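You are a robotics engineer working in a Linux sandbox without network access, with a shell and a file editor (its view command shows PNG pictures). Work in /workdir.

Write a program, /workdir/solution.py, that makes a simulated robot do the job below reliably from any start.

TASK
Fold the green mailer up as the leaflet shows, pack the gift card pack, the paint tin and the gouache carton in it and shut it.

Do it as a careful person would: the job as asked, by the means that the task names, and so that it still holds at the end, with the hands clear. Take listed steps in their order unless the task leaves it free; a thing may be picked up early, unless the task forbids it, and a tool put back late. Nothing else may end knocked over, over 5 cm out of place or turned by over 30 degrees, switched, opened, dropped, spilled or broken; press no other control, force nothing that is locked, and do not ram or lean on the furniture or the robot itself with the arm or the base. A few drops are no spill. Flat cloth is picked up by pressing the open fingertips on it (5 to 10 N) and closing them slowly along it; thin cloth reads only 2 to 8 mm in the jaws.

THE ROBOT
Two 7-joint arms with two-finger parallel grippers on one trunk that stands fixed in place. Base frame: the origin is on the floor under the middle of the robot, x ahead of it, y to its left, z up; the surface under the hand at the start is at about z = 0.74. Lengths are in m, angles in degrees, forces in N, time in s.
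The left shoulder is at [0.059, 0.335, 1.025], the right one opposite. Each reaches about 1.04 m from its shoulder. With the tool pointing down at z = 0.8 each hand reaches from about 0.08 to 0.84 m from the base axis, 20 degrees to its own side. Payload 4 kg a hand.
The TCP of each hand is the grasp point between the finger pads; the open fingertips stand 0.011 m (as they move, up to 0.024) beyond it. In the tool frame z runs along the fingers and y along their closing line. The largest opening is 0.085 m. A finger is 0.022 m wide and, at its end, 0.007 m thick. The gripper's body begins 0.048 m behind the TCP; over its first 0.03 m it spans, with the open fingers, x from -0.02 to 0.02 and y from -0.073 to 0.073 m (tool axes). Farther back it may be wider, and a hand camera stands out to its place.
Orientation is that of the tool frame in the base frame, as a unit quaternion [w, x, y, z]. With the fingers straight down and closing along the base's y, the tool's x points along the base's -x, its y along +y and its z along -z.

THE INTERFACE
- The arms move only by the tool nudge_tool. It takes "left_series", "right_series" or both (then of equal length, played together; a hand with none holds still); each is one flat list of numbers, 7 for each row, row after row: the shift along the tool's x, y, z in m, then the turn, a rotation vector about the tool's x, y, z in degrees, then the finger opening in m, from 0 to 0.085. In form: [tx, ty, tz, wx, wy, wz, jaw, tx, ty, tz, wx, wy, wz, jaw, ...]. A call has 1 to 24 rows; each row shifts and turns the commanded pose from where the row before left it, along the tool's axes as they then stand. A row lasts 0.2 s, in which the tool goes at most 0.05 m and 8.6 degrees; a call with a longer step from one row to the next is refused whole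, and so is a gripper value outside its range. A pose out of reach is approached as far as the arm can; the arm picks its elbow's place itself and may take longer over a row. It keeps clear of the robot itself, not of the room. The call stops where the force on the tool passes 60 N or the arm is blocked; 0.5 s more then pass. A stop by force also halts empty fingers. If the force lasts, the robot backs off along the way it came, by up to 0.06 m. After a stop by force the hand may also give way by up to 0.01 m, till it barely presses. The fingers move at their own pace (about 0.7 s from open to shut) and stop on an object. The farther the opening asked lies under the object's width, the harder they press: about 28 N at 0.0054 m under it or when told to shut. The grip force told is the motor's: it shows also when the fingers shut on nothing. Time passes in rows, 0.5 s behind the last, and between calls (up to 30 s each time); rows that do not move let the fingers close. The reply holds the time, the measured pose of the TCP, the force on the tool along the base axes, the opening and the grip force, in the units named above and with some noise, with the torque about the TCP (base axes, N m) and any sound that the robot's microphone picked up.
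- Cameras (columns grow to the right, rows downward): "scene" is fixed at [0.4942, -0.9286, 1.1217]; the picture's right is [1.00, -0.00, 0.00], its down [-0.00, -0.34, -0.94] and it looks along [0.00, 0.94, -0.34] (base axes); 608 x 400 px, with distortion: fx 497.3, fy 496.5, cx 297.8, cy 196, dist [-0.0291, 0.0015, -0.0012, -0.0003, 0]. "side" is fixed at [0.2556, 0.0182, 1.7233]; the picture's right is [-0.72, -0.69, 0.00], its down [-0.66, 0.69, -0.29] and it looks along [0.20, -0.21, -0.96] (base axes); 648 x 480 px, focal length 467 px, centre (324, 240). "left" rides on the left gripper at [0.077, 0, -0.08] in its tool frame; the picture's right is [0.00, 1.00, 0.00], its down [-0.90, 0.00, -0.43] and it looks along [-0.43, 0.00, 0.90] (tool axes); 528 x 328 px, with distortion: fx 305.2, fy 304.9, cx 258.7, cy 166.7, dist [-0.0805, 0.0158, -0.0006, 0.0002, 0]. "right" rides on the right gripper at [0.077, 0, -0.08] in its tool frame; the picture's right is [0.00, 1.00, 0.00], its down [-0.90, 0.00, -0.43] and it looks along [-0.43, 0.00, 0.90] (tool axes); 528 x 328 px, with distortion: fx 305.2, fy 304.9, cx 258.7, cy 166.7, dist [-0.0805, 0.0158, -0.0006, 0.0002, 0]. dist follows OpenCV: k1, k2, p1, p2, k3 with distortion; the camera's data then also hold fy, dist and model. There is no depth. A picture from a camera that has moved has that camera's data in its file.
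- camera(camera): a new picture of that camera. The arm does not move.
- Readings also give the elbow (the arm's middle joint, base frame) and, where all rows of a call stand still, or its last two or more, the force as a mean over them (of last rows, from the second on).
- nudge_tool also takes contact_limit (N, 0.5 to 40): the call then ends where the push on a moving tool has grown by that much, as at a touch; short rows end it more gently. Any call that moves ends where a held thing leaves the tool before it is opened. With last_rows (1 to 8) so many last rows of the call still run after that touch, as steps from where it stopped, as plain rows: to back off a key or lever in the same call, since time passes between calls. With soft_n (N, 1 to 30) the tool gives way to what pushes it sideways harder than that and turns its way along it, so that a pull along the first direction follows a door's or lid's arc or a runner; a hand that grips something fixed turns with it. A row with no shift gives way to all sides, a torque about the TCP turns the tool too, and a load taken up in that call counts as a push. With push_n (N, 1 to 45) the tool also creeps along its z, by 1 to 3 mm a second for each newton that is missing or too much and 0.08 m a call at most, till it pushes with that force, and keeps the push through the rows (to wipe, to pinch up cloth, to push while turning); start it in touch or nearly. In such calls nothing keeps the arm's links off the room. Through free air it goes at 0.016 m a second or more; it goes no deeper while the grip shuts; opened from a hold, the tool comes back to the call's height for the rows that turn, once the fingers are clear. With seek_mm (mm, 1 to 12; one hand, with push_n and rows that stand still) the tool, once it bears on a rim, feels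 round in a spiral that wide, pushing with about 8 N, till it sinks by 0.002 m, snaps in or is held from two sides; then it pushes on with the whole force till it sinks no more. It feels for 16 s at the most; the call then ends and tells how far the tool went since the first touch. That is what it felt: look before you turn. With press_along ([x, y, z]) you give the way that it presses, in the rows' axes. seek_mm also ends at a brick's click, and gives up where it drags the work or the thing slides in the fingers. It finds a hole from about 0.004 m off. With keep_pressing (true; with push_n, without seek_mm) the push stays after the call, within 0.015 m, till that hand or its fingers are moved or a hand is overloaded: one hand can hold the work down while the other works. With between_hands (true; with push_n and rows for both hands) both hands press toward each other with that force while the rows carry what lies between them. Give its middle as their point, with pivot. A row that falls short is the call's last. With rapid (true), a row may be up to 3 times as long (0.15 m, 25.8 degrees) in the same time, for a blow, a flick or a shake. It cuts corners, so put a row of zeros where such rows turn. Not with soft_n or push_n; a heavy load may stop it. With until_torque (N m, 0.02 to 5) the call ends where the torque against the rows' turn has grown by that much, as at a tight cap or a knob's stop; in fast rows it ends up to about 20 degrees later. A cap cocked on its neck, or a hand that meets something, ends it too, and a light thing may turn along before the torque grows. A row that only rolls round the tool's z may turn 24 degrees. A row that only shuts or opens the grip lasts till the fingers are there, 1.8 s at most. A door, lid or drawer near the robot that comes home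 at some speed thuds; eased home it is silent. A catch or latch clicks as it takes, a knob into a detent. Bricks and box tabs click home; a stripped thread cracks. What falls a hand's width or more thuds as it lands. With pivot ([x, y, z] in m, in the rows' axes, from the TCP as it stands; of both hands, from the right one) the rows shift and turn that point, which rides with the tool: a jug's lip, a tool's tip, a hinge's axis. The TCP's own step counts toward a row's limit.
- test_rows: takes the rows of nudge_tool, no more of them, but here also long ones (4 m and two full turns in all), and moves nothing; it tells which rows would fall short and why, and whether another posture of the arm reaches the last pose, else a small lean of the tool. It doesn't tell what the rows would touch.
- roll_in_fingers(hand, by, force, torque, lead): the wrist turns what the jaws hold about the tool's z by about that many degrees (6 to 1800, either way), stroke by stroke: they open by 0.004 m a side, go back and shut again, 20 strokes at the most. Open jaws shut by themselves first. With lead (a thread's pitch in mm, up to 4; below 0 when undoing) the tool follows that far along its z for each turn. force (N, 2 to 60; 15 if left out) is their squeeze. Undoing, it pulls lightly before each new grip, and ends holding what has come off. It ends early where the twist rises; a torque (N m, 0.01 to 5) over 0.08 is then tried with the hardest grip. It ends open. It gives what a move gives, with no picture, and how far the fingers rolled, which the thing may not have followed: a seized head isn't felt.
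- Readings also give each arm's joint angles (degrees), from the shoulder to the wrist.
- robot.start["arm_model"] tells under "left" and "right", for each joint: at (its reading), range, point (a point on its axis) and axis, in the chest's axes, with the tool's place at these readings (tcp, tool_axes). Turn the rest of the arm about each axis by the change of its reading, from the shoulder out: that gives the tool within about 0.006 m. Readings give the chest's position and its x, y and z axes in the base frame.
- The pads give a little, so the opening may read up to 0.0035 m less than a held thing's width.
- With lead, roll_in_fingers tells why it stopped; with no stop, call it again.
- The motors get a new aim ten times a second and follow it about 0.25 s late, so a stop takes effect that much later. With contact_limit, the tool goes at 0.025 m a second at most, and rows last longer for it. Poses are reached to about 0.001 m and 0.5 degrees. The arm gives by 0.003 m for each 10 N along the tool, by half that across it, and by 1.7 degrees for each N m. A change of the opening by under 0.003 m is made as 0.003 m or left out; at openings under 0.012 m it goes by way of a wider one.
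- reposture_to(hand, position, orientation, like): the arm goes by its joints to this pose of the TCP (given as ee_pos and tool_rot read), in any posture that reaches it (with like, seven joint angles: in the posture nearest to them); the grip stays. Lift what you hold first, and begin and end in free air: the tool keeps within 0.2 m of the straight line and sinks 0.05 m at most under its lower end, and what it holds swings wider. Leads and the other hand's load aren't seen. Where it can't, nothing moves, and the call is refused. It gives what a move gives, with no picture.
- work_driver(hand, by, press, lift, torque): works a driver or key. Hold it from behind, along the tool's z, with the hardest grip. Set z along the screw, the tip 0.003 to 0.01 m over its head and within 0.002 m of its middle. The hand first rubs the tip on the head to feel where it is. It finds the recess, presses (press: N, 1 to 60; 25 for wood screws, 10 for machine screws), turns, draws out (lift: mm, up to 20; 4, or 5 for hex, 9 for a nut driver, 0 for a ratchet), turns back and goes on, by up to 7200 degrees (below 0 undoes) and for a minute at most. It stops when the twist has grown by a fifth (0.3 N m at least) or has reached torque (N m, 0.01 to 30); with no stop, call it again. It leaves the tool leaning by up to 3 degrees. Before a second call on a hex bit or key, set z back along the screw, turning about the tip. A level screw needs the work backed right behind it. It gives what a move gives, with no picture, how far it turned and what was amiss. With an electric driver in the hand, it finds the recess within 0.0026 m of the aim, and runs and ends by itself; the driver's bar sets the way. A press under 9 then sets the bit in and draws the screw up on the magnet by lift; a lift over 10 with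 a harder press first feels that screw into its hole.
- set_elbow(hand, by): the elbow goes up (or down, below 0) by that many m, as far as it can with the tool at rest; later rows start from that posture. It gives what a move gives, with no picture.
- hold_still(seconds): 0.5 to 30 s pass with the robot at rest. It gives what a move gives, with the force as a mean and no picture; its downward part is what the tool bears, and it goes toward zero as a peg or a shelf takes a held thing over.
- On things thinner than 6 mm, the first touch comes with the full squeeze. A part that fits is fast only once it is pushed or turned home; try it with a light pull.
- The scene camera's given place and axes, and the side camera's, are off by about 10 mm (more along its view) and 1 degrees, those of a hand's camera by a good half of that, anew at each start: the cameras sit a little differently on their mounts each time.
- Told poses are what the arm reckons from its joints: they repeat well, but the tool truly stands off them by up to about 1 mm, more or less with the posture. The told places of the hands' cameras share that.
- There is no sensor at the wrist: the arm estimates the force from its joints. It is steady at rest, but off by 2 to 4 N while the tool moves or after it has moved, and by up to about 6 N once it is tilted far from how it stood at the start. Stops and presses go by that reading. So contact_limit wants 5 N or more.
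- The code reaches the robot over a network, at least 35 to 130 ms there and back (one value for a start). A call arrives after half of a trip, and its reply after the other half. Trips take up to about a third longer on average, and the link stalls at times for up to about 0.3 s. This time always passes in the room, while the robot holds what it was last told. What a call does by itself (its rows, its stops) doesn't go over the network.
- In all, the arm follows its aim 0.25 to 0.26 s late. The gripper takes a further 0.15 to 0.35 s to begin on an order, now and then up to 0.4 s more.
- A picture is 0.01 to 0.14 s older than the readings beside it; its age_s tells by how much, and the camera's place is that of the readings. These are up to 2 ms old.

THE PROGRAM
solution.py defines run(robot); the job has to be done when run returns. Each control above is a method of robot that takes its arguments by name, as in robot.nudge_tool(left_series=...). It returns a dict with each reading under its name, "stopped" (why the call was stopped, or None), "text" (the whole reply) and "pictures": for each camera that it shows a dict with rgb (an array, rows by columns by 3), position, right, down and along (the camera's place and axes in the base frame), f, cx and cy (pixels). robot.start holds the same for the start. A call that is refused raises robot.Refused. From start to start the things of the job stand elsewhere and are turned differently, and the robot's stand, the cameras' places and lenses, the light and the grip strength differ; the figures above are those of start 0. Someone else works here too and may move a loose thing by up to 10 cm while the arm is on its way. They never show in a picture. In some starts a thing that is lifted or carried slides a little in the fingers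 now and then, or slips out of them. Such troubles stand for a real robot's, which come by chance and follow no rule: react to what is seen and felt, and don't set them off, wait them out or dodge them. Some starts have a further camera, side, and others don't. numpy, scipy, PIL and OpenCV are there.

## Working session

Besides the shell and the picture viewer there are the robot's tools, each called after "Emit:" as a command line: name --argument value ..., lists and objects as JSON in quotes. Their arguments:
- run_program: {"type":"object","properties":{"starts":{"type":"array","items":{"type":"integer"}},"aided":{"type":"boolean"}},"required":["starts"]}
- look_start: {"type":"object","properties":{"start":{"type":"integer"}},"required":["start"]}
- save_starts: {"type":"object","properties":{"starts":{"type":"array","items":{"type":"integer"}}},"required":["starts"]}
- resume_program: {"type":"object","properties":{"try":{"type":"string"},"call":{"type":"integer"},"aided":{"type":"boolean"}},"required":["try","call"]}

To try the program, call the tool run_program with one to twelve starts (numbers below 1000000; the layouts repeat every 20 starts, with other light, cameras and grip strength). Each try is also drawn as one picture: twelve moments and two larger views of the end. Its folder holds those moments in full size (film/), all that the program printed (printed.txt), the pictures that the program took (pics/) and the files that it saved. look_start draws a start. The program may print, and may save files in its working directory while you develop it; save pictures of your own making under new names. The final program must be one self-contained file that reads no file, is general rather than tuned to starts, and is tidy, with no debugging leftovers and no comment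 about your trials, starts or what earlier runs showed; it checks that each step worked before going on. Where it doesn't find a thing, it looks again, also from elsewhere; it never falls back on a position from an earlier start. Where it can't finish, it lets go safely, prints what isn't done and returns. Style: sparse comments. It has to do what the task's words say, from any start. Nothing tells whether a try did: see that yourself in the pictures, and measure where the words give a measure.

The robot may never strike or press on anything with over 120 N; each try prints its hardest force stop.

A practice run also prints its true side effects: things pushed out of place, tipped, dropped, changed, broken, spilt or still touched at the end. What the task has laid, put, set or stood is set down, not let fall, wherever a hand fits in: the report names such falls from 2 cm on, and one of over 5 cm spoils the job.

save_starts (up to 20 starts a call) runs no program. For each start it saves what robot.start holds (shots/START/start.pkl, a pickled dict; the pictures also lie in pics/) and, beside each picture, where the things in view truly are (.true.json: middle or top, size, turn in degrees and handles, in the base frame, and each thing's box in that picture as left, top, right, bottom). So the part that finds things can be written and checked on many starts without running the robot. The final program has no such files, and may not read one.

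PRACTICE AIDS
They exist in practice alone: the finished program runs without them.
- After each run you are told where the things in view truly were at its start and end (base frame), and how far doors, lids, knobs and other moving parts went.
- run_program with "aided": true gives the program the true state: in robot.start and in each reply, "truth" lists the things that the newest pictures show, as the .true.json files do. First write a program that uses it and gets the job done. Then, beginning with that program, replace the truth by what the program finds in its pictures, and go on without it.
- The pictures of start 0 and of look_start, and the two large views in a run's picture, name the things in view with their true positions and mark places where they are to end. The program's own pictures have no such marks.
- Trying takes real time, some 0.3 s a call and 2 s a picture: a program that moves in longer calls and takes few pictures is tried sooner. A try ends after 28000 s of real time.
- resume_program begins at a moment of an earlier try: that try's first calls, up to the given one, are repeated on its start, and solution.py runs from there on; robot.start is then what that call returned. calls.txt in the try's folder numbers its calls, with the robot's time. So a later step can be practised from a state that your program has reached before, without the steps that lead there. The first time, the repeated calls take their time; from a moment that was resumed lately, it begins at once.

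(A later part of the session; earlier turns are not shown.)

```bash
cd /workdir; cat src/d.py
```

```text
# ---------------------------------------------------------------- the job

def hands(B):
    """The hand on the frame's +u side, and the other one."""
    return HANDS[::-B.side]


def touching(B, p, normal, az, lean, toward):
    """Shut fingertips laid against a panel whose middle plane goes through p."""
    R, n = B.tool(p, az, lean, toward).R, B.R @ normal
    return B.tool(p + normal * (HINGE + 10 * abs(R[:, 0] @ n) + 5 * abs(R[:, 1] @ n)), az, lean, toward)


def front_grip(B, wall=90, tilt=0):
    """The left hand's hold on the front wall, that wall at an angle and the base tilted up about its back crease."""
    pose = B.turn(B.tool((-62, -54, HINGE + 36), 0), (0, -54, HINGE), X, 90 - wall)
    return B.turn(pose, (0, 54, HINGE), X, -tilt)


def side_chain(outer, inner, s):
    """The point s mm along the inner side wall, and that wall's outward normal, at the two walls' angles."""
    way = [np.array([cosd(a), 0, sind(a)]) for a in (outer, (outer + inner) / 2, inner)]
    return np.array([88, 0, HINGE]) + 63.3 * way[0] + 6.7 * way[1] + s * way[2], np.cross(Y, way[2])


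class Job:
    def __init__(self, robot):
        self.rig = Rig(robot)
        self.B = self.edge = self.clutter = None
        self.places = {}

    # -- finding things

    def survey(self):
        """Finds the blank, the table's edge and the goods, and calibrates the hand cameras on the blank."""
        g = self.rig
        g.posture('left', upright(0.45, 0.22, 1.08, 180), [-10, 26, -38, 84, 16, 76, 151])
        g.posture('right', upright(0.45, -0.26, 1.08, 180), [-34, 35, -77, 85, 34, 86, 138])
        views = [((0.42, 0.05, 180), (0.44, -0.26, 180)), ((0.42, 0.05, -90), (0.42, -0.33, -90)),
                 ((0.42, 0.20, 90), (0.42, -0.04, 90))]
        for z in (1.10, 1.13, 1.16):
            shots = []
            for view in views:
                g.move(**{h: [upright(x, y, z, az)] * 3 for h, (x, y, az) in zip(HANDS, view)})
                shots += g.look(*HANDS)
            views.reverse()
            for mount in g.mounts.values():
                mount[:] = 0
            rough = search(shots[1::2], Frame(0.45, -0.15, 0), BLANK, 200, 180)
            self.B, share = fit(shots, rough, BLANK, list(g.mounts.values()))
            self.edge = table_edge(shots)
            if share > 0.75 and self.edge:
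                self.clutter = clutter(shots, self.B, self.edge)
                return
        raise Trouble("the blank or the table's edge is not to be seen")

    def sight(self, model, eyes, least):
        """Measures the mailer anew, also when it has been moved; False if the pictures don't show it."""
        shots = self.rig.look(*eyes)
        B, share = fit(shots, self.B, model)
        if share < least:
            B, share = fit(shots, search(shots, self.B, model, 120, 48), model)
        if share >= least:
            self.B = B
        return share >= least

    def sight_blank(self):
        F = Frame(*self.B.o[:2], -90)
        for z in (150, 200, 260):
            self.rig.move(left=[F.tool((-115, 0, z), 125, jaw=85)] * 3, right=[F.tool((115, 0, z), 55, jaw=85)] * 3)
            if self.sight(BLANK, HANDS, 0.6):
                return
        raise Trouble('the blank is not to be seen')

    # -- front and back wall

    def slide_route(self, goal):
        """The way to slide the blank to the goal that keeps it farthest from the other things and the trunk."""
        B = self.B

        def cost(way):
            crowding = sum(np.sum(np.clip(25 - gap_to_blank(F, self.clutter), 0, None) ** 2) for F in way)
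            overhang = sum(max(0, 190 - 1000 * F.point(BLANK[0])[:, 0].min()) ** 2 for F in way)
            return crowding + 10 * overhang + 30 * len(way)

        vias = [Frame(x, y, yaw) for x in (B.o[0], goal.o[0] + 0.05) for y in (B.o[1], goal.o[1] - 0.02)
                for yaw in (B.yaw, goal.yaw)]
        return min([B.way_to(goal)] + [B.way_to(via) + via.way_to(goal) for via in vias], key=cost)

    def slide_to_edge(self):
        """Slides the blank under two fingertips till its front wall overhangs the table."""
        g, goal = self.rig, Frame(self.edge + 0.101, -0.23, -90)

        def tips(F, z):
            F = Frame(*F.o[:2], F.yaw + wrap(goal.yaw - B.yaw) / 2)
            return {'left': F.tool((-75, 0, z), 100, 12, 180), 'right': F.tool((65, 10, z), 55, 15, 70)}

        for _ in range(6):
            self.sight_blank()
            B = self.B
            if abs(B.o[0] - goal.o[0]) < 0.003 and B.near(goal, 10, 1.5):
                return
            g.move(**tips(B, 90))
            if not self.sight(BLANK, HANDS, 0.5) or not self.B.near(B, 15, 5):
                continue
            g.move(**tips(B, 15))
            g.move(step=5, **tips(B, 0.5))
            way = self.slide_route(goal)
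            g.move(step=12, **{h: [tips(F, 0.5)[h] for F in way] for h in HANDS})
            g.move(**tips(goal, 50))
            self.B = goal
        raise Trouble("the blank would not slide to the table's edge")

    def raise_front(self):
        """Hooks the overhanging front wall up with one finger and pinches it."""
        g = self.rig

        def hook(angle, gap, dip=11, jaw=70):
            p = (-62, -54 - 63 * cosd(angle) - gap, HINGE + 63 * sind(angle))
            return B.tool(p, 0, 15, -90, jaw, (0, jaw / 2, -dip))

        for _ in range(3):
            self.slide_to_edge()
            B = self.B
            g.move(left=drawn(hook(0, 5), 80), right=B.tool((-20, 60, 70), 135, 35, 45))
            g.move(left=drawn(hook(0, 5), 20), right=B.tool((-55, 42, 20), 135, 35, 45))
            g.move(step=6, left=hook(0, 5), right=B.tool((-55, 42, -1), 135, 35, 45))
            g.steady = {'right'}
            g.move(step=2, left=hook(0, -3))
            g.move(step=4, left=[hook(*w) for w in ((8, -3), (20, -2.5), (35, -2), (50, -1.5), (75, -1.5))])
            g.move(step=4, left=[hook(75, -1.5, 25, jaw) for jaw in (70, 40, 14)])
            g.move(left=front_grip(B, 75))
            g.steady = {'left'}
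            g.move(right=drawn(g.cmd['right'], 100))
            if self.holds('left'):
                return
            self.let_go('left')
        raise Trouble('the front wall could not be picked up')

    def holds(self, hand, low=1.5, high=5):
        return low < self.rig.opening(hand) < high

    def let_go(self, hand):
        g = self.rig
        g.steady.discard(hand)
        g.move(**{hand: [jawed(g.aim[hand], 24)] * 2})
        g.move(**{hand: drawn(g.aim[hand], 70)})

    def carry(self, hand, x, y, yaw, **others):
        g, B, goal = self.rig, self.B, Frame(x, y, yaw)
        way = [B.carry(g.aim[hand], F) for F in B.way_to(goal)]
        g.move(**{hand: [moved(pose, Z * 0.5) for pose in way] + way[-1:]}, **others)
        self.B = goal
        if not self.holds(hand, high=12):
            raise Trouble('the mailer slipped out of the fingers')

    def bend_back(self):
        """Pins the lid and swings the base up, which starts the back wall's crease."""
        g, B = self.rig, self.B

        def pin(z, out=0):
            return B.tool((45 + out, 140 + out / 2, z), 120, 45, 30)

        swing = [(82, 5), (74, 10), (60, 20), (48, 32), (38, 45), (28, 58), (20, 70), (12, 82), (4, 93), (-4, 103)]
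        g.move(left=front_grip(B), right=pin(100, 40))
        g.move(right=pin(15))
        g.move(step=5, right=pin(3))
        g.steady = set(HANDS)
        g.move(left=[front_grip(B, *w) for w in swing])
        g.wait('left', 3)
        g.move(left=[front_grip(B, *w) for w in swing[:4:-1]])
        g.steady = {'left'}
        g.move(right=[pin(20, 10), pin(40, 60), B.tool((260, 150, 100), 100, 40, 10)])
        g.move(left=[front_grip(B, *w) for w in ((38, 45), (50, 32), (62, 20), (76, 10), (90, 0), (105, 0))])

    def raise_back(self):
        """Folds the back wall far over, so that it springs back to upright."""
        g = self.rig
        self.carry('left', min(self.B.o[0], 0.385), -0.22, -90)
        self.bend_back()
        self.carry('left', 0.42, -0.15, -175, right=self.B.tool((300, 110, 150), 90, 40, 0))
        B = self.B

        def push(angle, lean, r=54):
            p = np.array([0, 54 + r * cosd(angle), HINGE + r * sind(angle)])
            return touching(B, p, np.array([0, sind(angle), -cosd(angle)]), 180, lean, 90)

        g.move(right=[B.tool((0, v, z), 180, 60, 90) for v, z in ((260, 60), (200, 40), (140, 40))])
        way = ((55, 60, 105), (70, 57, 105), (85, 52, 105), (100, 45, 95), (115, 38, 82), (128, 34, 72), (138, 32, 72), (148, 32, 72))
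        g.move(step=8, turn=6, right=[push(a, lean) for a, lean, _ in way], left=[front_grip(B, w) for *_, w in way])
        for angle in (156, 164, 170, 175):
            g.move(step=4, right=[push(angle, 32, 52)] * 8)
        g.wait('right', 5)
        g.move(step=10, right=[push(*w) for w in ((155, 32), (135, 32), (120, 35), (100, 45), (80, 52), (60, 55))])
        g.move(right=B.tool((60, 280, 140), 180, 45, 90), left=front_grip(B))

    # -- side walls

    def fold_ear(self, B, end):
        """Sweeps the ear of the back (end = 1) or front (-1) wall inward, far enough for it to stay."""
        g, h = self.rig, hands(B)[0]

        def tip(angle, gap=0):
            way, normal = np.array([[cosd(angle), -end * sind(angle), 0], [sind(angle), end * cosd(angle), 0]])
            return touching(B, np.array([85, end * 55, 10]) + 40 * way + gap * normal, normal, 90, 52, 0)

        first = -55 if end > 0 else -5
        g.move(**{h: [drawn(tip(first, 12), 70), tip(first, 12)]})
        g.move(step=10, **{h: [tip(a) for a in np.linspace(first, 155, 12)]})
        g.wait(h, 3)
        g.move(step=15, **{h: [tip(135, 1), tip(115, 2), tip(95, 4), drawn(tip(85, 8), 70)]})

    def roll_side(self, B, tilt):
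        """Lifts the side wall, rolls it over the ears and presses its tabs into the base."""
        g, (h, holder), v = self.rig, hands(B), -6
        level = g.aim[holder]

        def tilted(*shares):
            return [B.turn(level, (-88, 0, 0), Y, -tilt * t) for t in shares]

        def lead(outer, inner, s, lean, jaw=0):
            p, n = side_chain(outer, inner, s)
            return B.tool(p + v * Y + n * (HINGE + 3.5 * abs(sind(inner + lean))), 90, lean, 0, jaw, (0, -jaw / 2 - 3.5, 0))

        def fork(outer, inner, s, r):
            p, n = side_chain(outer, inner, s)
            p, q = p + n * HINGE, np.array([88, 0, HINGE]) + rot(Y, -outer) @ [r, 0, -HINGE]
            d = p - q
            return B.tool((p + q) / 2 + v * Y, 90, np.degrees(np.arctan2(d[2], -d[0])), 0, np.linalg.norm(d))

        def over(u, z, jaw=0, v=v):
            return B.tool((u, v, z), 90, jaw=jaw)

        g.move(**{h: B.tool((250, v, 60), 90, 58)})
        g.move(**{holder: tilted(0.5, 1), h: B.tool((245, v, 16), 90, 57)})
        g.move(step=15, **{h: [B.tool((210, v, 16), 90, 57), B.tool((190, v, 20), 90, 58)]})
        g.move(**{holder: tilted(0.5, 0), h: [B.tool((191, v, 27), 90, 58), B.tool((190, v, 36), 90, 58)]})
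        g.move(step=10, **{h: [lead(*w, 44, 58) for w in ((25, 41), (40, 58), (55, 77), (70, 100))]})
        g.move(step=5, **{h: lead(82, 122, 42, 56, 30)})
        for w in ((88, 142, 40, 50), (90, 162, 40, 47), (90, 185, 40, 43), (90, 205, 40, 40), (90, 222, 42, 35),
                  (90, 235, 48, 24), (90, 245, 52, 16)):
            g.move(step=4, turn=4, **{h: fork(*w)})
        g.clicks = 0
        for jaw in (22, 16, 10):
            g.move(step=2, **{h: jawed(over(89.4 - jaw / 2, 15, jaw), 0)})
        for u, z in ((88, 17), (90, 16), (91, 5)):
            g.move(step=3, **{h: B.tool((u, v, z), 90, 4, 180, 24, (0, -12, 0))})
        g.move(step=8, **{h: [B.tool((74, v, 9), 90, 4, 180, 24, (0, -12, 0)), over(84.6, 30, 30)]})
        g.move(**{h: [over(84.6, 85, 30), over(83, 78, v=0)]})
        for z in (62, 55, 51, 48):
            g.move(step=3, **{h: over(83, z, v=0)})
            if g.force(h)[2] > 20:
                break
        g.move(**{h: over(83, 80, v=0)})
        if g.clicks < 2:
            raise Trouble("a side wall's tabs did not click home")

    def right_side(self):
        g = self.rig
        self.carry('left', 0.42, -0.22, -90, right=Frame(0.42, -0.22, -90).tool((280, 0, 130), 90, 45))
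        B = self.B
        self.fold_ear(B, 1)
        self.fold_ear(B, -1)
        self.roll_side(B, 16)
        g.move(step=15, right=[B.tool((84.6, 0, z), 90, jaw=30) for z in (80, 80, 34)])
        g.move(right=[B.tool((84.6, 0, 34), 90, jaw=14), jawed(B.tool((84.6, 0, 34), 90, jaw=9), 0)])
        if not self.holds('right', 7, 12):
            raise Trouble('the right side wall is not shut')
        g.steady.add('right')
        self.let_go('left')

    def left_side(self):
        g = self.rig
        self.carry('right', 0.39, -0.345, -90)
        M = self.B.mirrored(-1)
        self.fold_ear(M, 1)
        self.fold_ear(M, -1)
        self.roll_side(M, 11)
        g.move(left=moved(g.aim['left'], (0, 60, 60)))

    # -- the lid's wings and flap

    def pinch_front(self, B):
        g, h = self.rig, hands(B)[0]

        def at(z, jaw):
            return B.tool((62, -54, z), 90 - 90 * B.side, jaw=jaw)

        g.move(**{h: at(110, 30)})
        g.move(step=15, **{h: [at(75, 30), at(37, 30)]})
        g.move(**{h: [at(37, 14), at(37, 0)]})
        if not self.holds(h):
            raise Trouble('the front wall could not be gripped')
        g.steady.add(h)

    def swing_panel(self, hand, fork, jaw, top, rest):
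        """Takes a panel loosely between the fingers, swings it to `top` and leaves it at `rest`."""
        g = self.rig
        g.move(**{hand: [moved(drawn(fork(0, 70), 100), Z * 25), drawn(fork(0, 70), 65)]})
        g.move(step=15, **{hand: [fork(0, j) for j in (70, 30, 14)]})
        g.move(**{hand: fork(0, jaw)})
        g.move(**{hand: [fork(a, jaw) for a in np.linspace(0, top, 18)]})
        g.move(**{hand: [fork(a, jaw) for a in np.linspace(top, rest, 10)]})
        g.move(step=15, **{hand: [fork(rest, 20), drawn(fork(rest, 20), 70)]})

    def fold_wing(self, B):
        out, face = lid_way(-27), lid_way(63)

        def fork(angle, jaw):
            e = cosd(angle) * X + sind(angle) * face
            return B.along(LID_HINGE + 77 * X + 62 * out + 28 * e, cosd(20) * out + sind(20) * e, sind(20) * out - cosd(20) * e, jaw)

        self.swing_panel(hands(B)[0], fork, 7, 130, 65)

    def fold_flap(self, B):
        def fork(angle, jaw):
            e = lid_way(angle - 27)
            p = LID_HINGE + LID_LENGTH * lid_way(-27) + 40 * e + 20 * X
            return B.along(p, cosd(48) * e + sind(48) * X, cosd(48) * X - sind(48) * e, jaw)

        self.swing_panel(hands(B)[0], fork, 6, 108, 55)

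    def crease_wing(self, B):
        """Squeezes the wing flat onto the lid, so that it springs back to square."""
        g, h, out, face = self.rig, hands(B)[0], lid_way(-28), lid_way(62)

        def at(u, behind, jaw=38):
            p = LID_HINGE + (u + 4.6) * X + 52 * out + (jaw / 2 - behind) * face
            return B.along(p, cosd(25) * X + sind(25) * out, cosd(25) * out - sind(25) * X, jaw)

        g.move(**{h: B.tool((150, 70, 200), 90, 30, 20, 38)})
        g.move(**{h: [moved(at(140, 12), Z * 25), at(122, 12)]})
        g.move(step=6, **{h: [at(96, 12), at(78, 8), at(58, 5)]})
        g.move(step=5, **{h: [at(56, 3, 22), at(42, 3, 22)]})
        g.move(**{h: [at(42, 2, jaw) for jaw in (14, 9, 9)]})
        g.wait(h, 3)
        g.move(step=15, **{h: [at(42, 4, 22), at(50, 6, 36), at(100, 6, 36), at(130, 6, 36)]})
        g.move(**{h: B.tool((160, 30, 170), 90, 25, 0, 38)})

    def lid_parts(self):
        g = self.rig
        self.carry('right', 0.42, -0.21, -90, left=moved(g.aim['left'], (0, 90, 0)))
        self.pinch_front(self.B.mirrored(-1))
        self.let_go('right')
        self.fold_wing(self.B)
        self.crease_wing(self.B)
        self.let_go('left')
        g.move(left=self.B.mirrored(-1).tool((200, -20, 150), 90, 20))
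        self.pinch_front(self.B)
        self.carry('right', 0.42, -0.11, -90, left=moved(g.aim['left'], (0, 110, 0)))
        self.fold_wing(self.B.mirrored(-1))
        self.carry('right', 0.44, -0.22, -90)
        self.fold_flap(self.B.mirrored(-1))
        self.crease_wing(self.B.mirrored(-1))
        self.let_go('right')

    # -- packing

    def sight_box(self):
        for u, v, z in ((170, -50, 190), (190, -90, 240), (120, -120, 300)):
            self.rig.move(right=self.B.tool((u, v, z), -20, 10, 0, 85))
            if self.sight(OPEN_BOX, ['right'], 0.45):
                return
        raise Trouble('the mailer is not to be seen')

    def seek(self, item):
        """Looks over the table for the item, from one place after another."""
        g = self.rig
        for x, y, az in ((0.45, 0.15, -90), (0.42, 0.2, 180), (0.45, 0.3, 90), (0.42, 0, 180), (0.42, -0.1, -90)):
            g.move(left=moved(g.aim['left'], Z * max(0, 1050 - 1000 * g.aim['left'].p[2])))
            g.move(left=[upright(x, y, 1.05, az)] * 2)
            F, match = find_item(g.look('left')[0], item, (0.45, y), 230, 4)
            if match > 0.55:
                return F
        raise Trouble(f'the {item.name} is not to be seen')

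    def pick(self, item):
        g, F = self.rig, None

        def at(z, extra):
            return jawed(F.tool((0, 0, z), 0, jaw=item.width), item.width + extra)

        for _ in range(6):
            F = F or self.seek(item)
            for z in (110, 40):
                g.move(left=at(z, 24))
                before = F
                F, match = find_item(g.look('left')[0], item, F.o, 120, 4)
                if match < 0.5 or np.linalg.norm(F.o - before.o) > 0.015:
                    break
            else:
                g.move(left=at(32, 24))
                if not g.go(step=5, touch=8, left=at(9, 24)):
                    g.go(left=[at(9, extra) for extra in (4, -4, -4)])
                    if self.grips(item):
                        return F
                g.move(left=[jawed(g.cmd['left'], item.width + 24)] * 2)
            g.move(left=drawn(g.cmd['left'], 50))
            F = F if match >= 0.5 else None
        raise Trouble(f'the {item.name} could not be picked up')

    def grips(self, item):
        return abs(self.rig.opening('left') - item.width) < 2.6

    def pack(self, item, floor):
        g = self.rig

        def at(u, v, z, extra=-4):
            return jawed(self.B.tool((u, v, z + 5), item.azimuth, jaw=item.width), item.width + extra)

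        for _ in range(4):
            self.pick(item)
            g.go(left=drawn(g.cmd['left'], 35))
            g.go(left=at(-190, -55, 45))
            self.sight_box()
            g.go(left=[at(-170, -55, 85), at(-40, -55, 85), at(0, -30, 85), at(0, -2, 80)])
            g.go(step=15, left=at(0, -2, floor + 10))
            g.go(step=2, touch=5, left=at(0, -2, floor - 3))
            held = self.grips(item)
            g.move(left=[jawed(g.cmd['left'], item.width + 7)] * 3)
            g.move(left=[at(0, -2, 82, 7), at(0, -30, 95, 7)])
            F, match = find_item(g.look('left')[0], item, self.B.o, 40, floor)
            g.move(left=[at(-40, -55, 100, 7), at(-190, -55, 100, 7)])
            if held:
                return
        raise Trouble(f'the {item.name} could not be packed')

    def pack_all(self):
        floor = THICK
        self.sight_box()
        for item in GOODS:
            self.pack(item, floor)
            floor += item.tall

    # -- shutting

    def shut(self):
        """One finger braces the left wall; the other hand leads the flap in and presses the lid down."""
        g = self.rig
        self.sight_box()
        B, M, jaw = self.B, self.B.mirrored(-1), 45

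        def brace(z):
            return M.tool((86.5, -10, z), 90, 38, 0, 20, (0, -10, 0))

        def lead(lid, flap, r, lean, gap=0):
            n, y = lid_way(lid + flap - 90), lid_way(90 - lean)
            p = LID_HINGE + LID_LENGTH * lid_way(lid) + r * lid_way(lid + flap)
            return B.tool(p + n * (HINGE + gap + 3.5 * abs(n @ y)) - y * (3.5 + jaw / 2), 0, lean, 90, jaw)

        def press(lid, lean, jaw=62, gap=0):
            p = LID_HINGE + 63 * lid_way(lid) + lid_way(lid - 90) * (HINGE + gap - 3) + lid_way(90 - lean) * jaw / 2
            return B.tool(p, 0, lean, 90, jaw)

        g.move(left=[moved(drawn(brace(85), 60), Z * 10), brace(72)])
        g.move(step=3, left=brace(58))
        g.steady = {'left'}
        g.move(right=B.tool((150, 70, 235), 0, 10, 30, jaw))
        g.move(right=[moved(lead(-27, 52, 36, 15, 20), Z * 45), lead(-27, 52, 36, 15, 14)])
        g.move(step=6, right=[lead(*w) for w in ((-27, 52, 36, 15), (-12, 58, 36, 10), (3, 64, 36, 5), (15, 71, 36, 1),
                                                  (25, 80, 36, -2), (35, 91, 36, -5))])
        for w in ((45, 105, 36, -6), (52, 117, 36, -8), (58, 115, 36, -13), (64, 110, 32, -15), (70, 105, 25, -11), (75, 101, 18, -7)):
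            g.move(step=6, right=lead(*w))
        g.move(step=4, right=[press(76, -7, 52), press(78, -6)])
        for w in ((85, -2), (90, 0), (94, 0)):
            g.move(step=4, right=press(*w))
        g.wait('right', 3)
        g.move(step=8, right=press(90, 0, gap=50))
        g.steady = set()
        g.move(left=drawn(g.aim['left'], 100))
        g.move(right=B.tool((130, -50, 170), -20, 10, 0, 85))
        if not self.sight(SHUT_BOX, ['right'], 0.7):
            raise Trouble('the lid is not shut')

    def withdraw(self):
        g = self.rig
        g.steady = set()
        for h in HANDS:
            pose = jawed(g.pose(h), min(85, g.opening(h) + 16))
            g.go(**{h: [pose] * 3})
            g.go(step=15, **{h: drawn(pose, 80)})


def run(robot):
    job = Job(robot)
    steps = [('find the blank', job.survey), ('raise the front wall', job.raise_front), ('raise the back wall', job.raise_back),
             ('roll the right side', job.right_side), ('roll the left side', job.left_side),
             ("fold the lid's wings and flap", job.lid_parts), ('pack the goods', job.pack_all), ('shut the lid', job.shut)]
    for i, (_, step) in enumerate(steps):
        try:
            step()
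        except (Trouble, robot.Refused) as why:
            print(f'Stopped, as {why}. Not done:', '; '.join(name for name, _ in steps[i:]))
            job.withdraw()
            return
    print('The mailer is folded, packed and shut.')
```

```bash
cd /workdir; cat src/a.py src/c.py src/debug.py mk.py
```

```text
"""Folds the green mailer, packs the three goods in it and shuts it.

Places on the mailer are (u, v, z) in mm from the middle of its base: u to the right, v toward the lid.
"""
from collections import namedtuple

import cv2
import numpy as np
from scipy.ndimage import map_coordinates
from scipy.spatial.transform import Rotation

X, Y, Z = np.eye(3)
TABLE = 0.740
HANDS = ('left', 'right')
Pose = namedtuple('Pose', 'p R jaw')


class Trouble(Exception):
    pass


# ---------------------------------------------------------------- geometry

def sind(a):
    return np.sin(np.radians(a))


def cosd(a):
    return np.cos(np.radians(a))


def wrap(a, lo=-180):
    return (a - lo) % 360 + lo


def unit(v):
    return np.asarray(v, float) / np.linalg.norm(v)


def fromvec(v):
    return Rotation.from_rotvec(np.radians(v)).as_matrix()


def tovec(R):
    return np.degrees(Rotation.from_matrix(R).as_rotvec())


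def rot(axis, angle):
    return fromvec(unit(axis) * angle)


def down(az):
    """Tool axes with the fingers straight down and the tool's x at this azimuth."""
    return np.array([[cosd(az), sind(az), 0], [sind(az), -cosd(az), 0], [0, 0, -1.]])


def azimuth_and_lean(R):
    n = np.cross(R[:, 2], Z)
    s = np.linalg.norm(n)
    lean = n / max(s, 1e-9) * np.degrees(np.arctan2(s, -R[2, 2]))
    x = fromvec(-lean) @ R[:, 0]
    return np.degrees(np.arctan2(x[1], x[0])), lean


def tip_reach(opening):
    """How far the fingertips stand beyond the TCP (m)."""
    return np.sqrt(0.0575 ** 2 - (opening / 2 - 0.0057) ** 2) - 0.033


def moved(pose, mm):
    return pose._replace(p=pose.p + np.asarray(mm, float) / 1000)


def drawn(pose, mm):
    return moved(pose, -pose.R[:, 2] * mm)


def jawed(pose, mm):
    return pose._replace(jaw=mm / 1000)


class Frame:
    """A place on the table. With side = -1 it is mirrored, so one motion serves both halves of the mailer."""

    def __init__(self, x, y, yaw, side=1):
        self.o, self.yaw, self.side = np.array([x, y, TABLE]), yaw, side
        self.R = rot(Z, yaw) * [side, 1, 1]

    def mirrored(self, side):
        return Frame(*self.o[:2], self.yaw, side)

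    def point(self, p):
        return self.o + np.asarray(p, float) @ self.R.T / 1000

    def local(self, p):
        return (p - self.o) @ self.R * 1000

    def tool(self, p, az, lean=0, toward=0, jaw=0, at=(0, 0, 0)):
        """The pose with the fingertips (or the tool's point `at` from them) on p, the hand leaning toward an azimuth."""
        R = self.R @ rot((-sind(toward), cosd(toward), 0), lean) @ down(az)
        p = self.point(p) - R @ (Z * tip_reach(jaw / 1000) + np.array(at) / 1000)
        return Pose(p, R * [1, self.side, 1], jaw / 1000)

    def along(self, p, back, x, jaw):
        """The pose with the fingertips on p and the hand in the direction `back` from them."""
        z, x = -self.R @ back, self.R @ x
        return Pose(self.point(p) - z * tip_reach(jaw / 1000), np.array([x, np.cross(z, x), z]).T, jaw / 1000)

    def turn(self, pose, p, axis, angle):
        Q, c = self.R @ rot(axis, angle) @ self.R.T, self.point(p)
        return Pose(c + Q @ (pose.p - c), Q @ pose.R, pose.jaw)

    def carry(self, pose, other):
        Q = other.R @ self.R.T
        return Pose(other.o + Q @ (pose.p - self.o), Q @ pose.R, pose.jaw)

    def way_to(self, other):
        turn = wrap(other.yaw - self.yaw)
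        n = 2 + int(max(abs(turn) / 6, np.linalg.norm(other.o - self.o) / 0.025))
        return [Frame(*(self.o + (other.o - self.o) * t)[:2], self.yaw + turn * t) for t in np.linspace(0, 1, n)]

    def near(self, other, mm, degrees):
        return np.linalg.norm(other.o - self.o) < mm / 1000 and abs(wrap(other.yaw - self.yaw)) < degrees


def upright(x, y, z, az):
    return Pose(np.array([x, y, z]), down(az), 0.085)


# ---------------------------------------------------------------- the mailer's shape

THICK = 2.7
HINGE = THICK / 2
LID_HINGE = np.array([0, 54, 63 + HINGE])
LID_LENGTH = 104.5


def arc(u, v, r, a0, a1):
    return [(u + r * cosd(a), v + r * sind(a)) for a in np.linspace(a0, a1, 5)]


def blank_outline():
    side = [(219.5, 48.7), (158, 51.4), (151.3, 51.5), (151.3, 55.5), (85, 55.5),
            (85, 56.5), (135, 56.5), (135, 98), (112, 113), (85, 115), (85, 117)]
    wing = [(77, 119), (92.5, 123.6), (105, 131.8), (118.7, 146.4), (131, 163.8), (131, 196.4), (77, 215.6)]
    half = [*arc(0, -117, 11, 90, 0), *[(u, -v) for u, v in side[::-1]], *side, (77, 117), *wing,
            (77, 221.5), (72.5, 221.5), *arc(50.5, 257, 22, 0, 90)]
    return np.array([(u, v, THICK) for u, v in half] + [(-u, v, THICK) for u, v in half[:0:-1]])


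def lid_way(angle):
    """From the lid's hinge toward its far edge; 0 is upright, 90 shut."""
    return np.array([0, -sind(angle), cosd(angle)])


def box_panels(lid):
    corners = [(89.3, 55.3), (-89.3, 55.3), (-89.3, -55.3), (89.3, -55.3)]
    walls = [[(*a, 0), (*b, 0), (*b, 65.3), (*a, 65.3)] for a, b in zip(corners, np.roll(corners, 1, 0))]
    top = [LID_HINGE + u * X + s * lid_way(lid) for u, s in ((77, 0), (77, LID_LENGTH), (-77, LID_LENGTH), (-77, 0))]
    return [np.array(panel, float) for panel in (*walls, top)]


BLANK = [blank_outline()]
OPEN_BOX = box_panels(-28)
SHUT_BOX = box_panels(90)


# ---------------------------------------------------------------- moving

class Rig:
    """Moves the hands through absolute poses. Hands in `steady` are kept on their last aim meanwhile."""

    def __init__(self, robot):
        self.robot, self.last = robot, robot.start
        self.cmd = {h: self.pose(h) for h in HANDS}
        self.aim, self.steady, self.clicks = dict(self.cmd), set(), 0
        self.mounts = {h: np.zeros(6) for h in HANDS}

    def pose(self, hand):
        w, *xyz = self.last[hand + '_tool_rot']
        return Pose(np.array(self.last[hand + '_ee_pos'], float), Rotation.from_quat([*xyz, w]).as_matrix(),
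                    float(np.clip(self.last[hand + '_grip_width'], 0, 0.085)))

    def opening(self, hand):
        return self.last[hand + '_grip_width'] * 1000

    def force(self, hand):
        return np.array(self.last[hand + '_contact_force'], float)

    def look(self, *hands):
        return [Shot(self.robot.camera(camera=h)['pictures'][h], self.mounts[h]) for h in hands]

    def posture(self, hand, pose, joints):
        *xyz, w = Rotation.from_matrix(pose.R).as_quat().tolist()
        self.last = self.robot.reposture_to(hand=hand, position=pose.p.tolist(), orientation=[w, *xyz], like=joints)
        self.cmd[hand] = self.aim[hand] = self.pose(hand)

    def turning(self, hand, a, b):
        """The size of the turn from a to b and its course; large ones go the way round that the wrist allows."""
        v = tovec(a.R.T @ b.R)
        if np.linalg.norm(v) < 50:
            return np.linalg.norm(v), lambda t: a.R @ fromvec(v * t)
        (az0, lean0), (az1, lean1) = azimuth_and_lean(a.R), azimuth_and_lean(b.R)
        wrist = self.last[hand + '_joint angles'][6]
        az0 = wrap(az0, 140 - wrist if hand == 'left' else wrist - 155)
        az1 = wrap(az1, 140 if hand == 'left' else -170)
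        size = abs(az1 - az0) + np.linalg.norm(lean1 - lean0)
        return size, lambda t: fromvec(lean0 + (lean1 - lean0) * t) @ down(az0 + (az1 - az0) * t)

    def rows(self, ways, step, turn):
        rows, now = [], {h: self.cmd[h] for h in ways}
        for i in range(max(map(len, ways.values()))):
            goal = {h: way[min(i, len(way) - 1)] for h, way in ways.items()}
            turns = {h: self.turning(h, now[h], goal[h]) for h in ways}
            n = max(np.ceil(max(np.linalg.norm(goal[h].p - now[h].p) * 1000 / step, turns[h][0] / turn, 1)) for h in ways)
            rows += [{h: Pose(now[h].p + (goal[h].p - now[h].p) * t, turns[h][1](t), goal[h].jaw) for h in ways}
                     for t in np.arange(1, n + 1) / n]
            now = goal
        return rows

    def go(self, step=40, turn=8, touch=None, **ways):
        """Plays the ways given by hand, at `step` mm a row. Returns why it stopped short, or None."""
        ways = {**{h: [self.aim[h]] for h in self.steady}, **{h: w if isinstance(w, list) else [w] for h, w in ways.items()}}
        self.aim.update({h: way[-1] for h, way in ways.items()})
        rows = self.rows(ways, step, turn)
        while rows:
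            series = {}
            for h in ways:
                poses = [self.cmd[h]] + [row[h] for row in rows[:24]]
                series[h + '_series'] = [float(x) for a, b in zip(poses, poses[1:])
                                         for x in (*(b.p - a.p) @ a.R, *tovec(a.R.T @ b.R), b.jaw)]
            self.last = self.robot.nudge_tool(**series, **({'contact_limit': touch} if touch else {}))
            self.clicks += self.last['text'].count('click')
            why = self.last['stopped'] or ('out of reach' if 'out of reach' in self.last['text'] else None)
            if why:
                i = np.argmin([sum(np.linalg.norm(row[h].p - self.pose(h).p) for h in ways) for row in rows[:24]])
                self.cmd.update({h: self.pose(h)._replace(jaw=rows[i][h].jaw) for h in ways})
                self.rest = {h: [row[h] for row in rows[i:]] for h in ways}
                return why
            self.cmd.update(rows[:24][-1])
            rows = rows[24:]
        return None

    def move(self, step=40, turn=8, **ways):
        """As go, but all the way: a panel that slides out from between the fingers is no reason to stop."""
        for _ in range(5):
            why = self.go(step, turn, **ways)
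            if not why:
                return
            if 'left the tool' not in why:
                break
            ways = self.rest
        raise Trouble('a move fell short: ' + why)

    def wait(self, hand, seconds):
        self.move(**{hand: [self.aim[hand]] * max(1, int((seconds - 0.5) / 0.2))})




# ======== development trace (not part of the final program)
import sys as _sys, re as _re, pickle as _pickle, copy as _copy
np.set_printoptions(suppress=True, linewidth=200)
RESUME = None
class _D:
    job = None; T = {}; fresh = {}; n = 0; log = {}; dry = False
def _p(o): print(_re.sub(r'\[ ', '[', _re.sub(' +', ' ', o)))
def _where():
    f = _sys._getframe(1); out = []
    while f:
        if isinstance(f.f_locals.get('self'), Job) and not f.f_code.co_name.startswith(('_', '<')): out.append(f'{f.f_code.co_name}:{f.f_lineno}')
        f = f.f_back
    return out[0] if out else ''
def _truth():
    m = _D.T.get('green mailer'); B = _D.job.B
    if not m or B is None: return ''
    e = B.local(np.array(m['centre']))
    o = f"| box {e[0]:.0f},{e[1]:.0f},{wrap(m['yaw']-B.yaw):.0f}" + (f" tilt {m['tilt']}" if m.get('tilt') else '') + ' '
    return o + ' '.join(''.join(w[0] for w in k.split()) + f"={t['now']:.0f}" for k, t in sorted(_D.fresh.items()) if 'now' in t and abs(t['now']) > 1.5 and not (abs(t['now']-90) < 4 and ('wall' in k or 'ear' in k)))
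def _goods():
    B = _D.job.B
    return ' '.join(f"{it.name[:4]} {np.round(B.local(np.array(t['centre']))).astype(int)} {wrap(t['yaw']-B.yaw):.0f} {t.get('tilt')}" for it in GOODS for t in [_D.T.get(it.name)] if t)
class _Spy:
    def __init__(s, robot): s.r = robot; s.start = robot.start; s.Refused = robot.Refused; s.take(robot.start); _D.dry = type(robot).__name__ == 'Fake'
    def take(s, r):
        if r.get('truth'):
            _D.fresh = {t['name'].replace('green mailer ', ''): t for t in r['truth']}; _D.T.update(_D.fresh)
        return r
    def __getattr__(s, k):
        def call(**kw):
            _D.n += 1; r = s.take(getattr(s.r, k)(**kw))
            if k == 'nudge_tool':
                notes = [l[:150] for l in r['text'].split('\n') if not _re.match(r'(left_|right_|time|chest|stops so far|(left|right) joints allow)', l) and 'as was asked' not in l]
                if notes: print('   NOTE', _D.n, notes)
            return r
        return call
def _keep():
    j = _D.job; g = j.rig
    if _D.dry: return
    st = dict(cmd={h: (p.tolist(), R.tolist(), float(w)) for h, (p, R, w) in g.cmd.items()}, aim={h: (p.tolist(), R.tolist(), float(w)) for h, (p, R, w) in g.aim.items()},
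              steady=list(g.steady), mounts={h: m.tolist() for h, m in g.mounts.items()}, B=j.B and [float(x) for x in (*j.B.o[:2], j.B.yaw)], edge=j.edge and float(j.edge))
    _D.log[round(g.last['time'], 1)] = dict(state=st, start={**{k: v for k, v in g.last.items() if k != 'pictures'}, 'truth': list(_D.T.values()), 'pictures': {}})
    if _D.n % 10 == 0 or _D.n < 0: _dump()
def _dump():
    if not _D.dry: _pickle.dump(_D.log, open('log.pkl', 'wb'))
_go = Rig.go
def _spy_go(self, *a, **kw):
    r = _go(self, *a, **kw); B = _D.job.B or Frame(0, 0, 0)
    o = f"[{_D.n}] t={self.last['time']:.1f} {_where()}"
    for h in HANDS:
        if h in kw or h in self.steady:
            p, R, w = self.pose(h); F = self.force(h) @ B.R; e = (p - self.aim[h].p) @ B.R * 1000
            o += f" | {h[0]}" + (f" {np.round(B.local(p + R[:, 2] * tip_reach(w))).astype(int)}" if h in kw else '') + (f" e={np.round(e).astype(int)}" if np.abs(e).max() > 2.5 else '') + (f" F={np.round(F).astype(int)}" if np.abs(F).max() > 4.5 else '') + f" w={w*1000:.1f}"
    _p(o + ' ' + _truth()); _keep()
    return r
Rig.go = _spy_go
_fit = fit
def fit(shots, B, model, mounts=()):
    F, q = _fit(shots, B, model, mounts); m = _D.T.get('green mailer')
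    _p(f"   FIT {_where()} share {q:.2f} shift {np.round(B.local(F.o)[:2], 1)} {wrap(F.yaw-B.yaw):.1f}" + (f" truth-fit {np.round(F.local(np.array(m['centre']))[:2], 1)} {wrap(m['yaw']-F.yaw):.1f}" if m else '') + (f" {np.round(mounts, 1).tolist()}" if len(mounts) else ''))
    return F, q
_find = find_item
def find_item(shot, item, around, span, floor):
    F, q = _find(shot, item, around, span, floor); t = _D.T.get(item.name)
    _p(f"   ITEM {_where()} {item.name} match {q:.2f} at {np.round(F.o[:2], 3)} {F.yaw}" + (f" truth-fit {np.round(F.local(np.array(t['centre'])), 1)} {wrap(2*(t['yaw']-F.yaw))/2:.0f} tilt {t.get('tilt')}" if t else ''))
    return F, q
_init = Job.__init__
def _spy_init(self, robot):
    _init(self, robot); _D.job = self; g = self.rig
    if RESUME:
        for k in ('cmd', 'aim'):
            for h, (p, R, w) in RESUME[k].items(): getattr(g, k)[h] = Pose(np.array(p), np.array(R), w)
        g.steady = set(RESUME['steady']); self.edge = RESUME['edge']; self.B = Frame(*RESUME['B']); self.clutter = np.array([[0.9, 0.9, TABLE]])
        for h in HANDS: g.mounts[h][:] = RESUME['mounts'][h]
Job.__init__ = _spy_init
SKIP = ()
for _k in SKIP: setattr(Job, _k, lambda self: None)
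#EXTRA
_run = run
def run(robot):
    try: _run(_Spy(robot))
    finally:
        _dump()
        if _D.job.B is not None: _p('END ' + _truth() + ' ' + _goods())
#!/usr/bin/env python3
"""mk.py final | mk.py dbg [-x extra.py] [-r rundir time first_step]"""
import sys,pickle,glob,os
a=sys.argv[1:]
src=''.join(open(f'src/{k}.py').read() for k in 'abcd')
if a[0]!='final':
    dbg=open('src/debug.py').read()
    if '-x' in a: dbg=dbg.replace('#EXTRA',open(a[a.index('-x')+1]).read())
    if '-r' in a:
        run,t,first=a[a.index('-r')+1:][:3]; d=glob.glob(f'runs/*{run}')[0]; t=float(t)
        calls=[l.split() for l in open(d+'/calls.txt')]
        c=min([c for c in calls if c[3]=='nudge_tool'],key=lambda c:abs(float(c[1])-t)); print('try',os.path.basename(d),'call',c[0],c[1])
        L=pickle.load(open(d+'/log.pkl','rb')); k=min(L,key=lambda k:abs(k-float(c[1]))); assert abs(k-float(c[1]))<0.5,k
        import re
        names=re.findall(r'job\.(\w+)\)',src[src.index('def run('):src.index('for i, (_, step)')])
        dbg=dbg.replace('RESUME = None','RESUME = '+repr(L[k]['state'])).replace('SKIP = ()','SKIP = '+repr(names[:names.index(first)]))
        pickle.dump(L[k]['start'],open('v/resume.pkl','wb'))
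    src+=dbg
open('solution.py','w').write(src)
```

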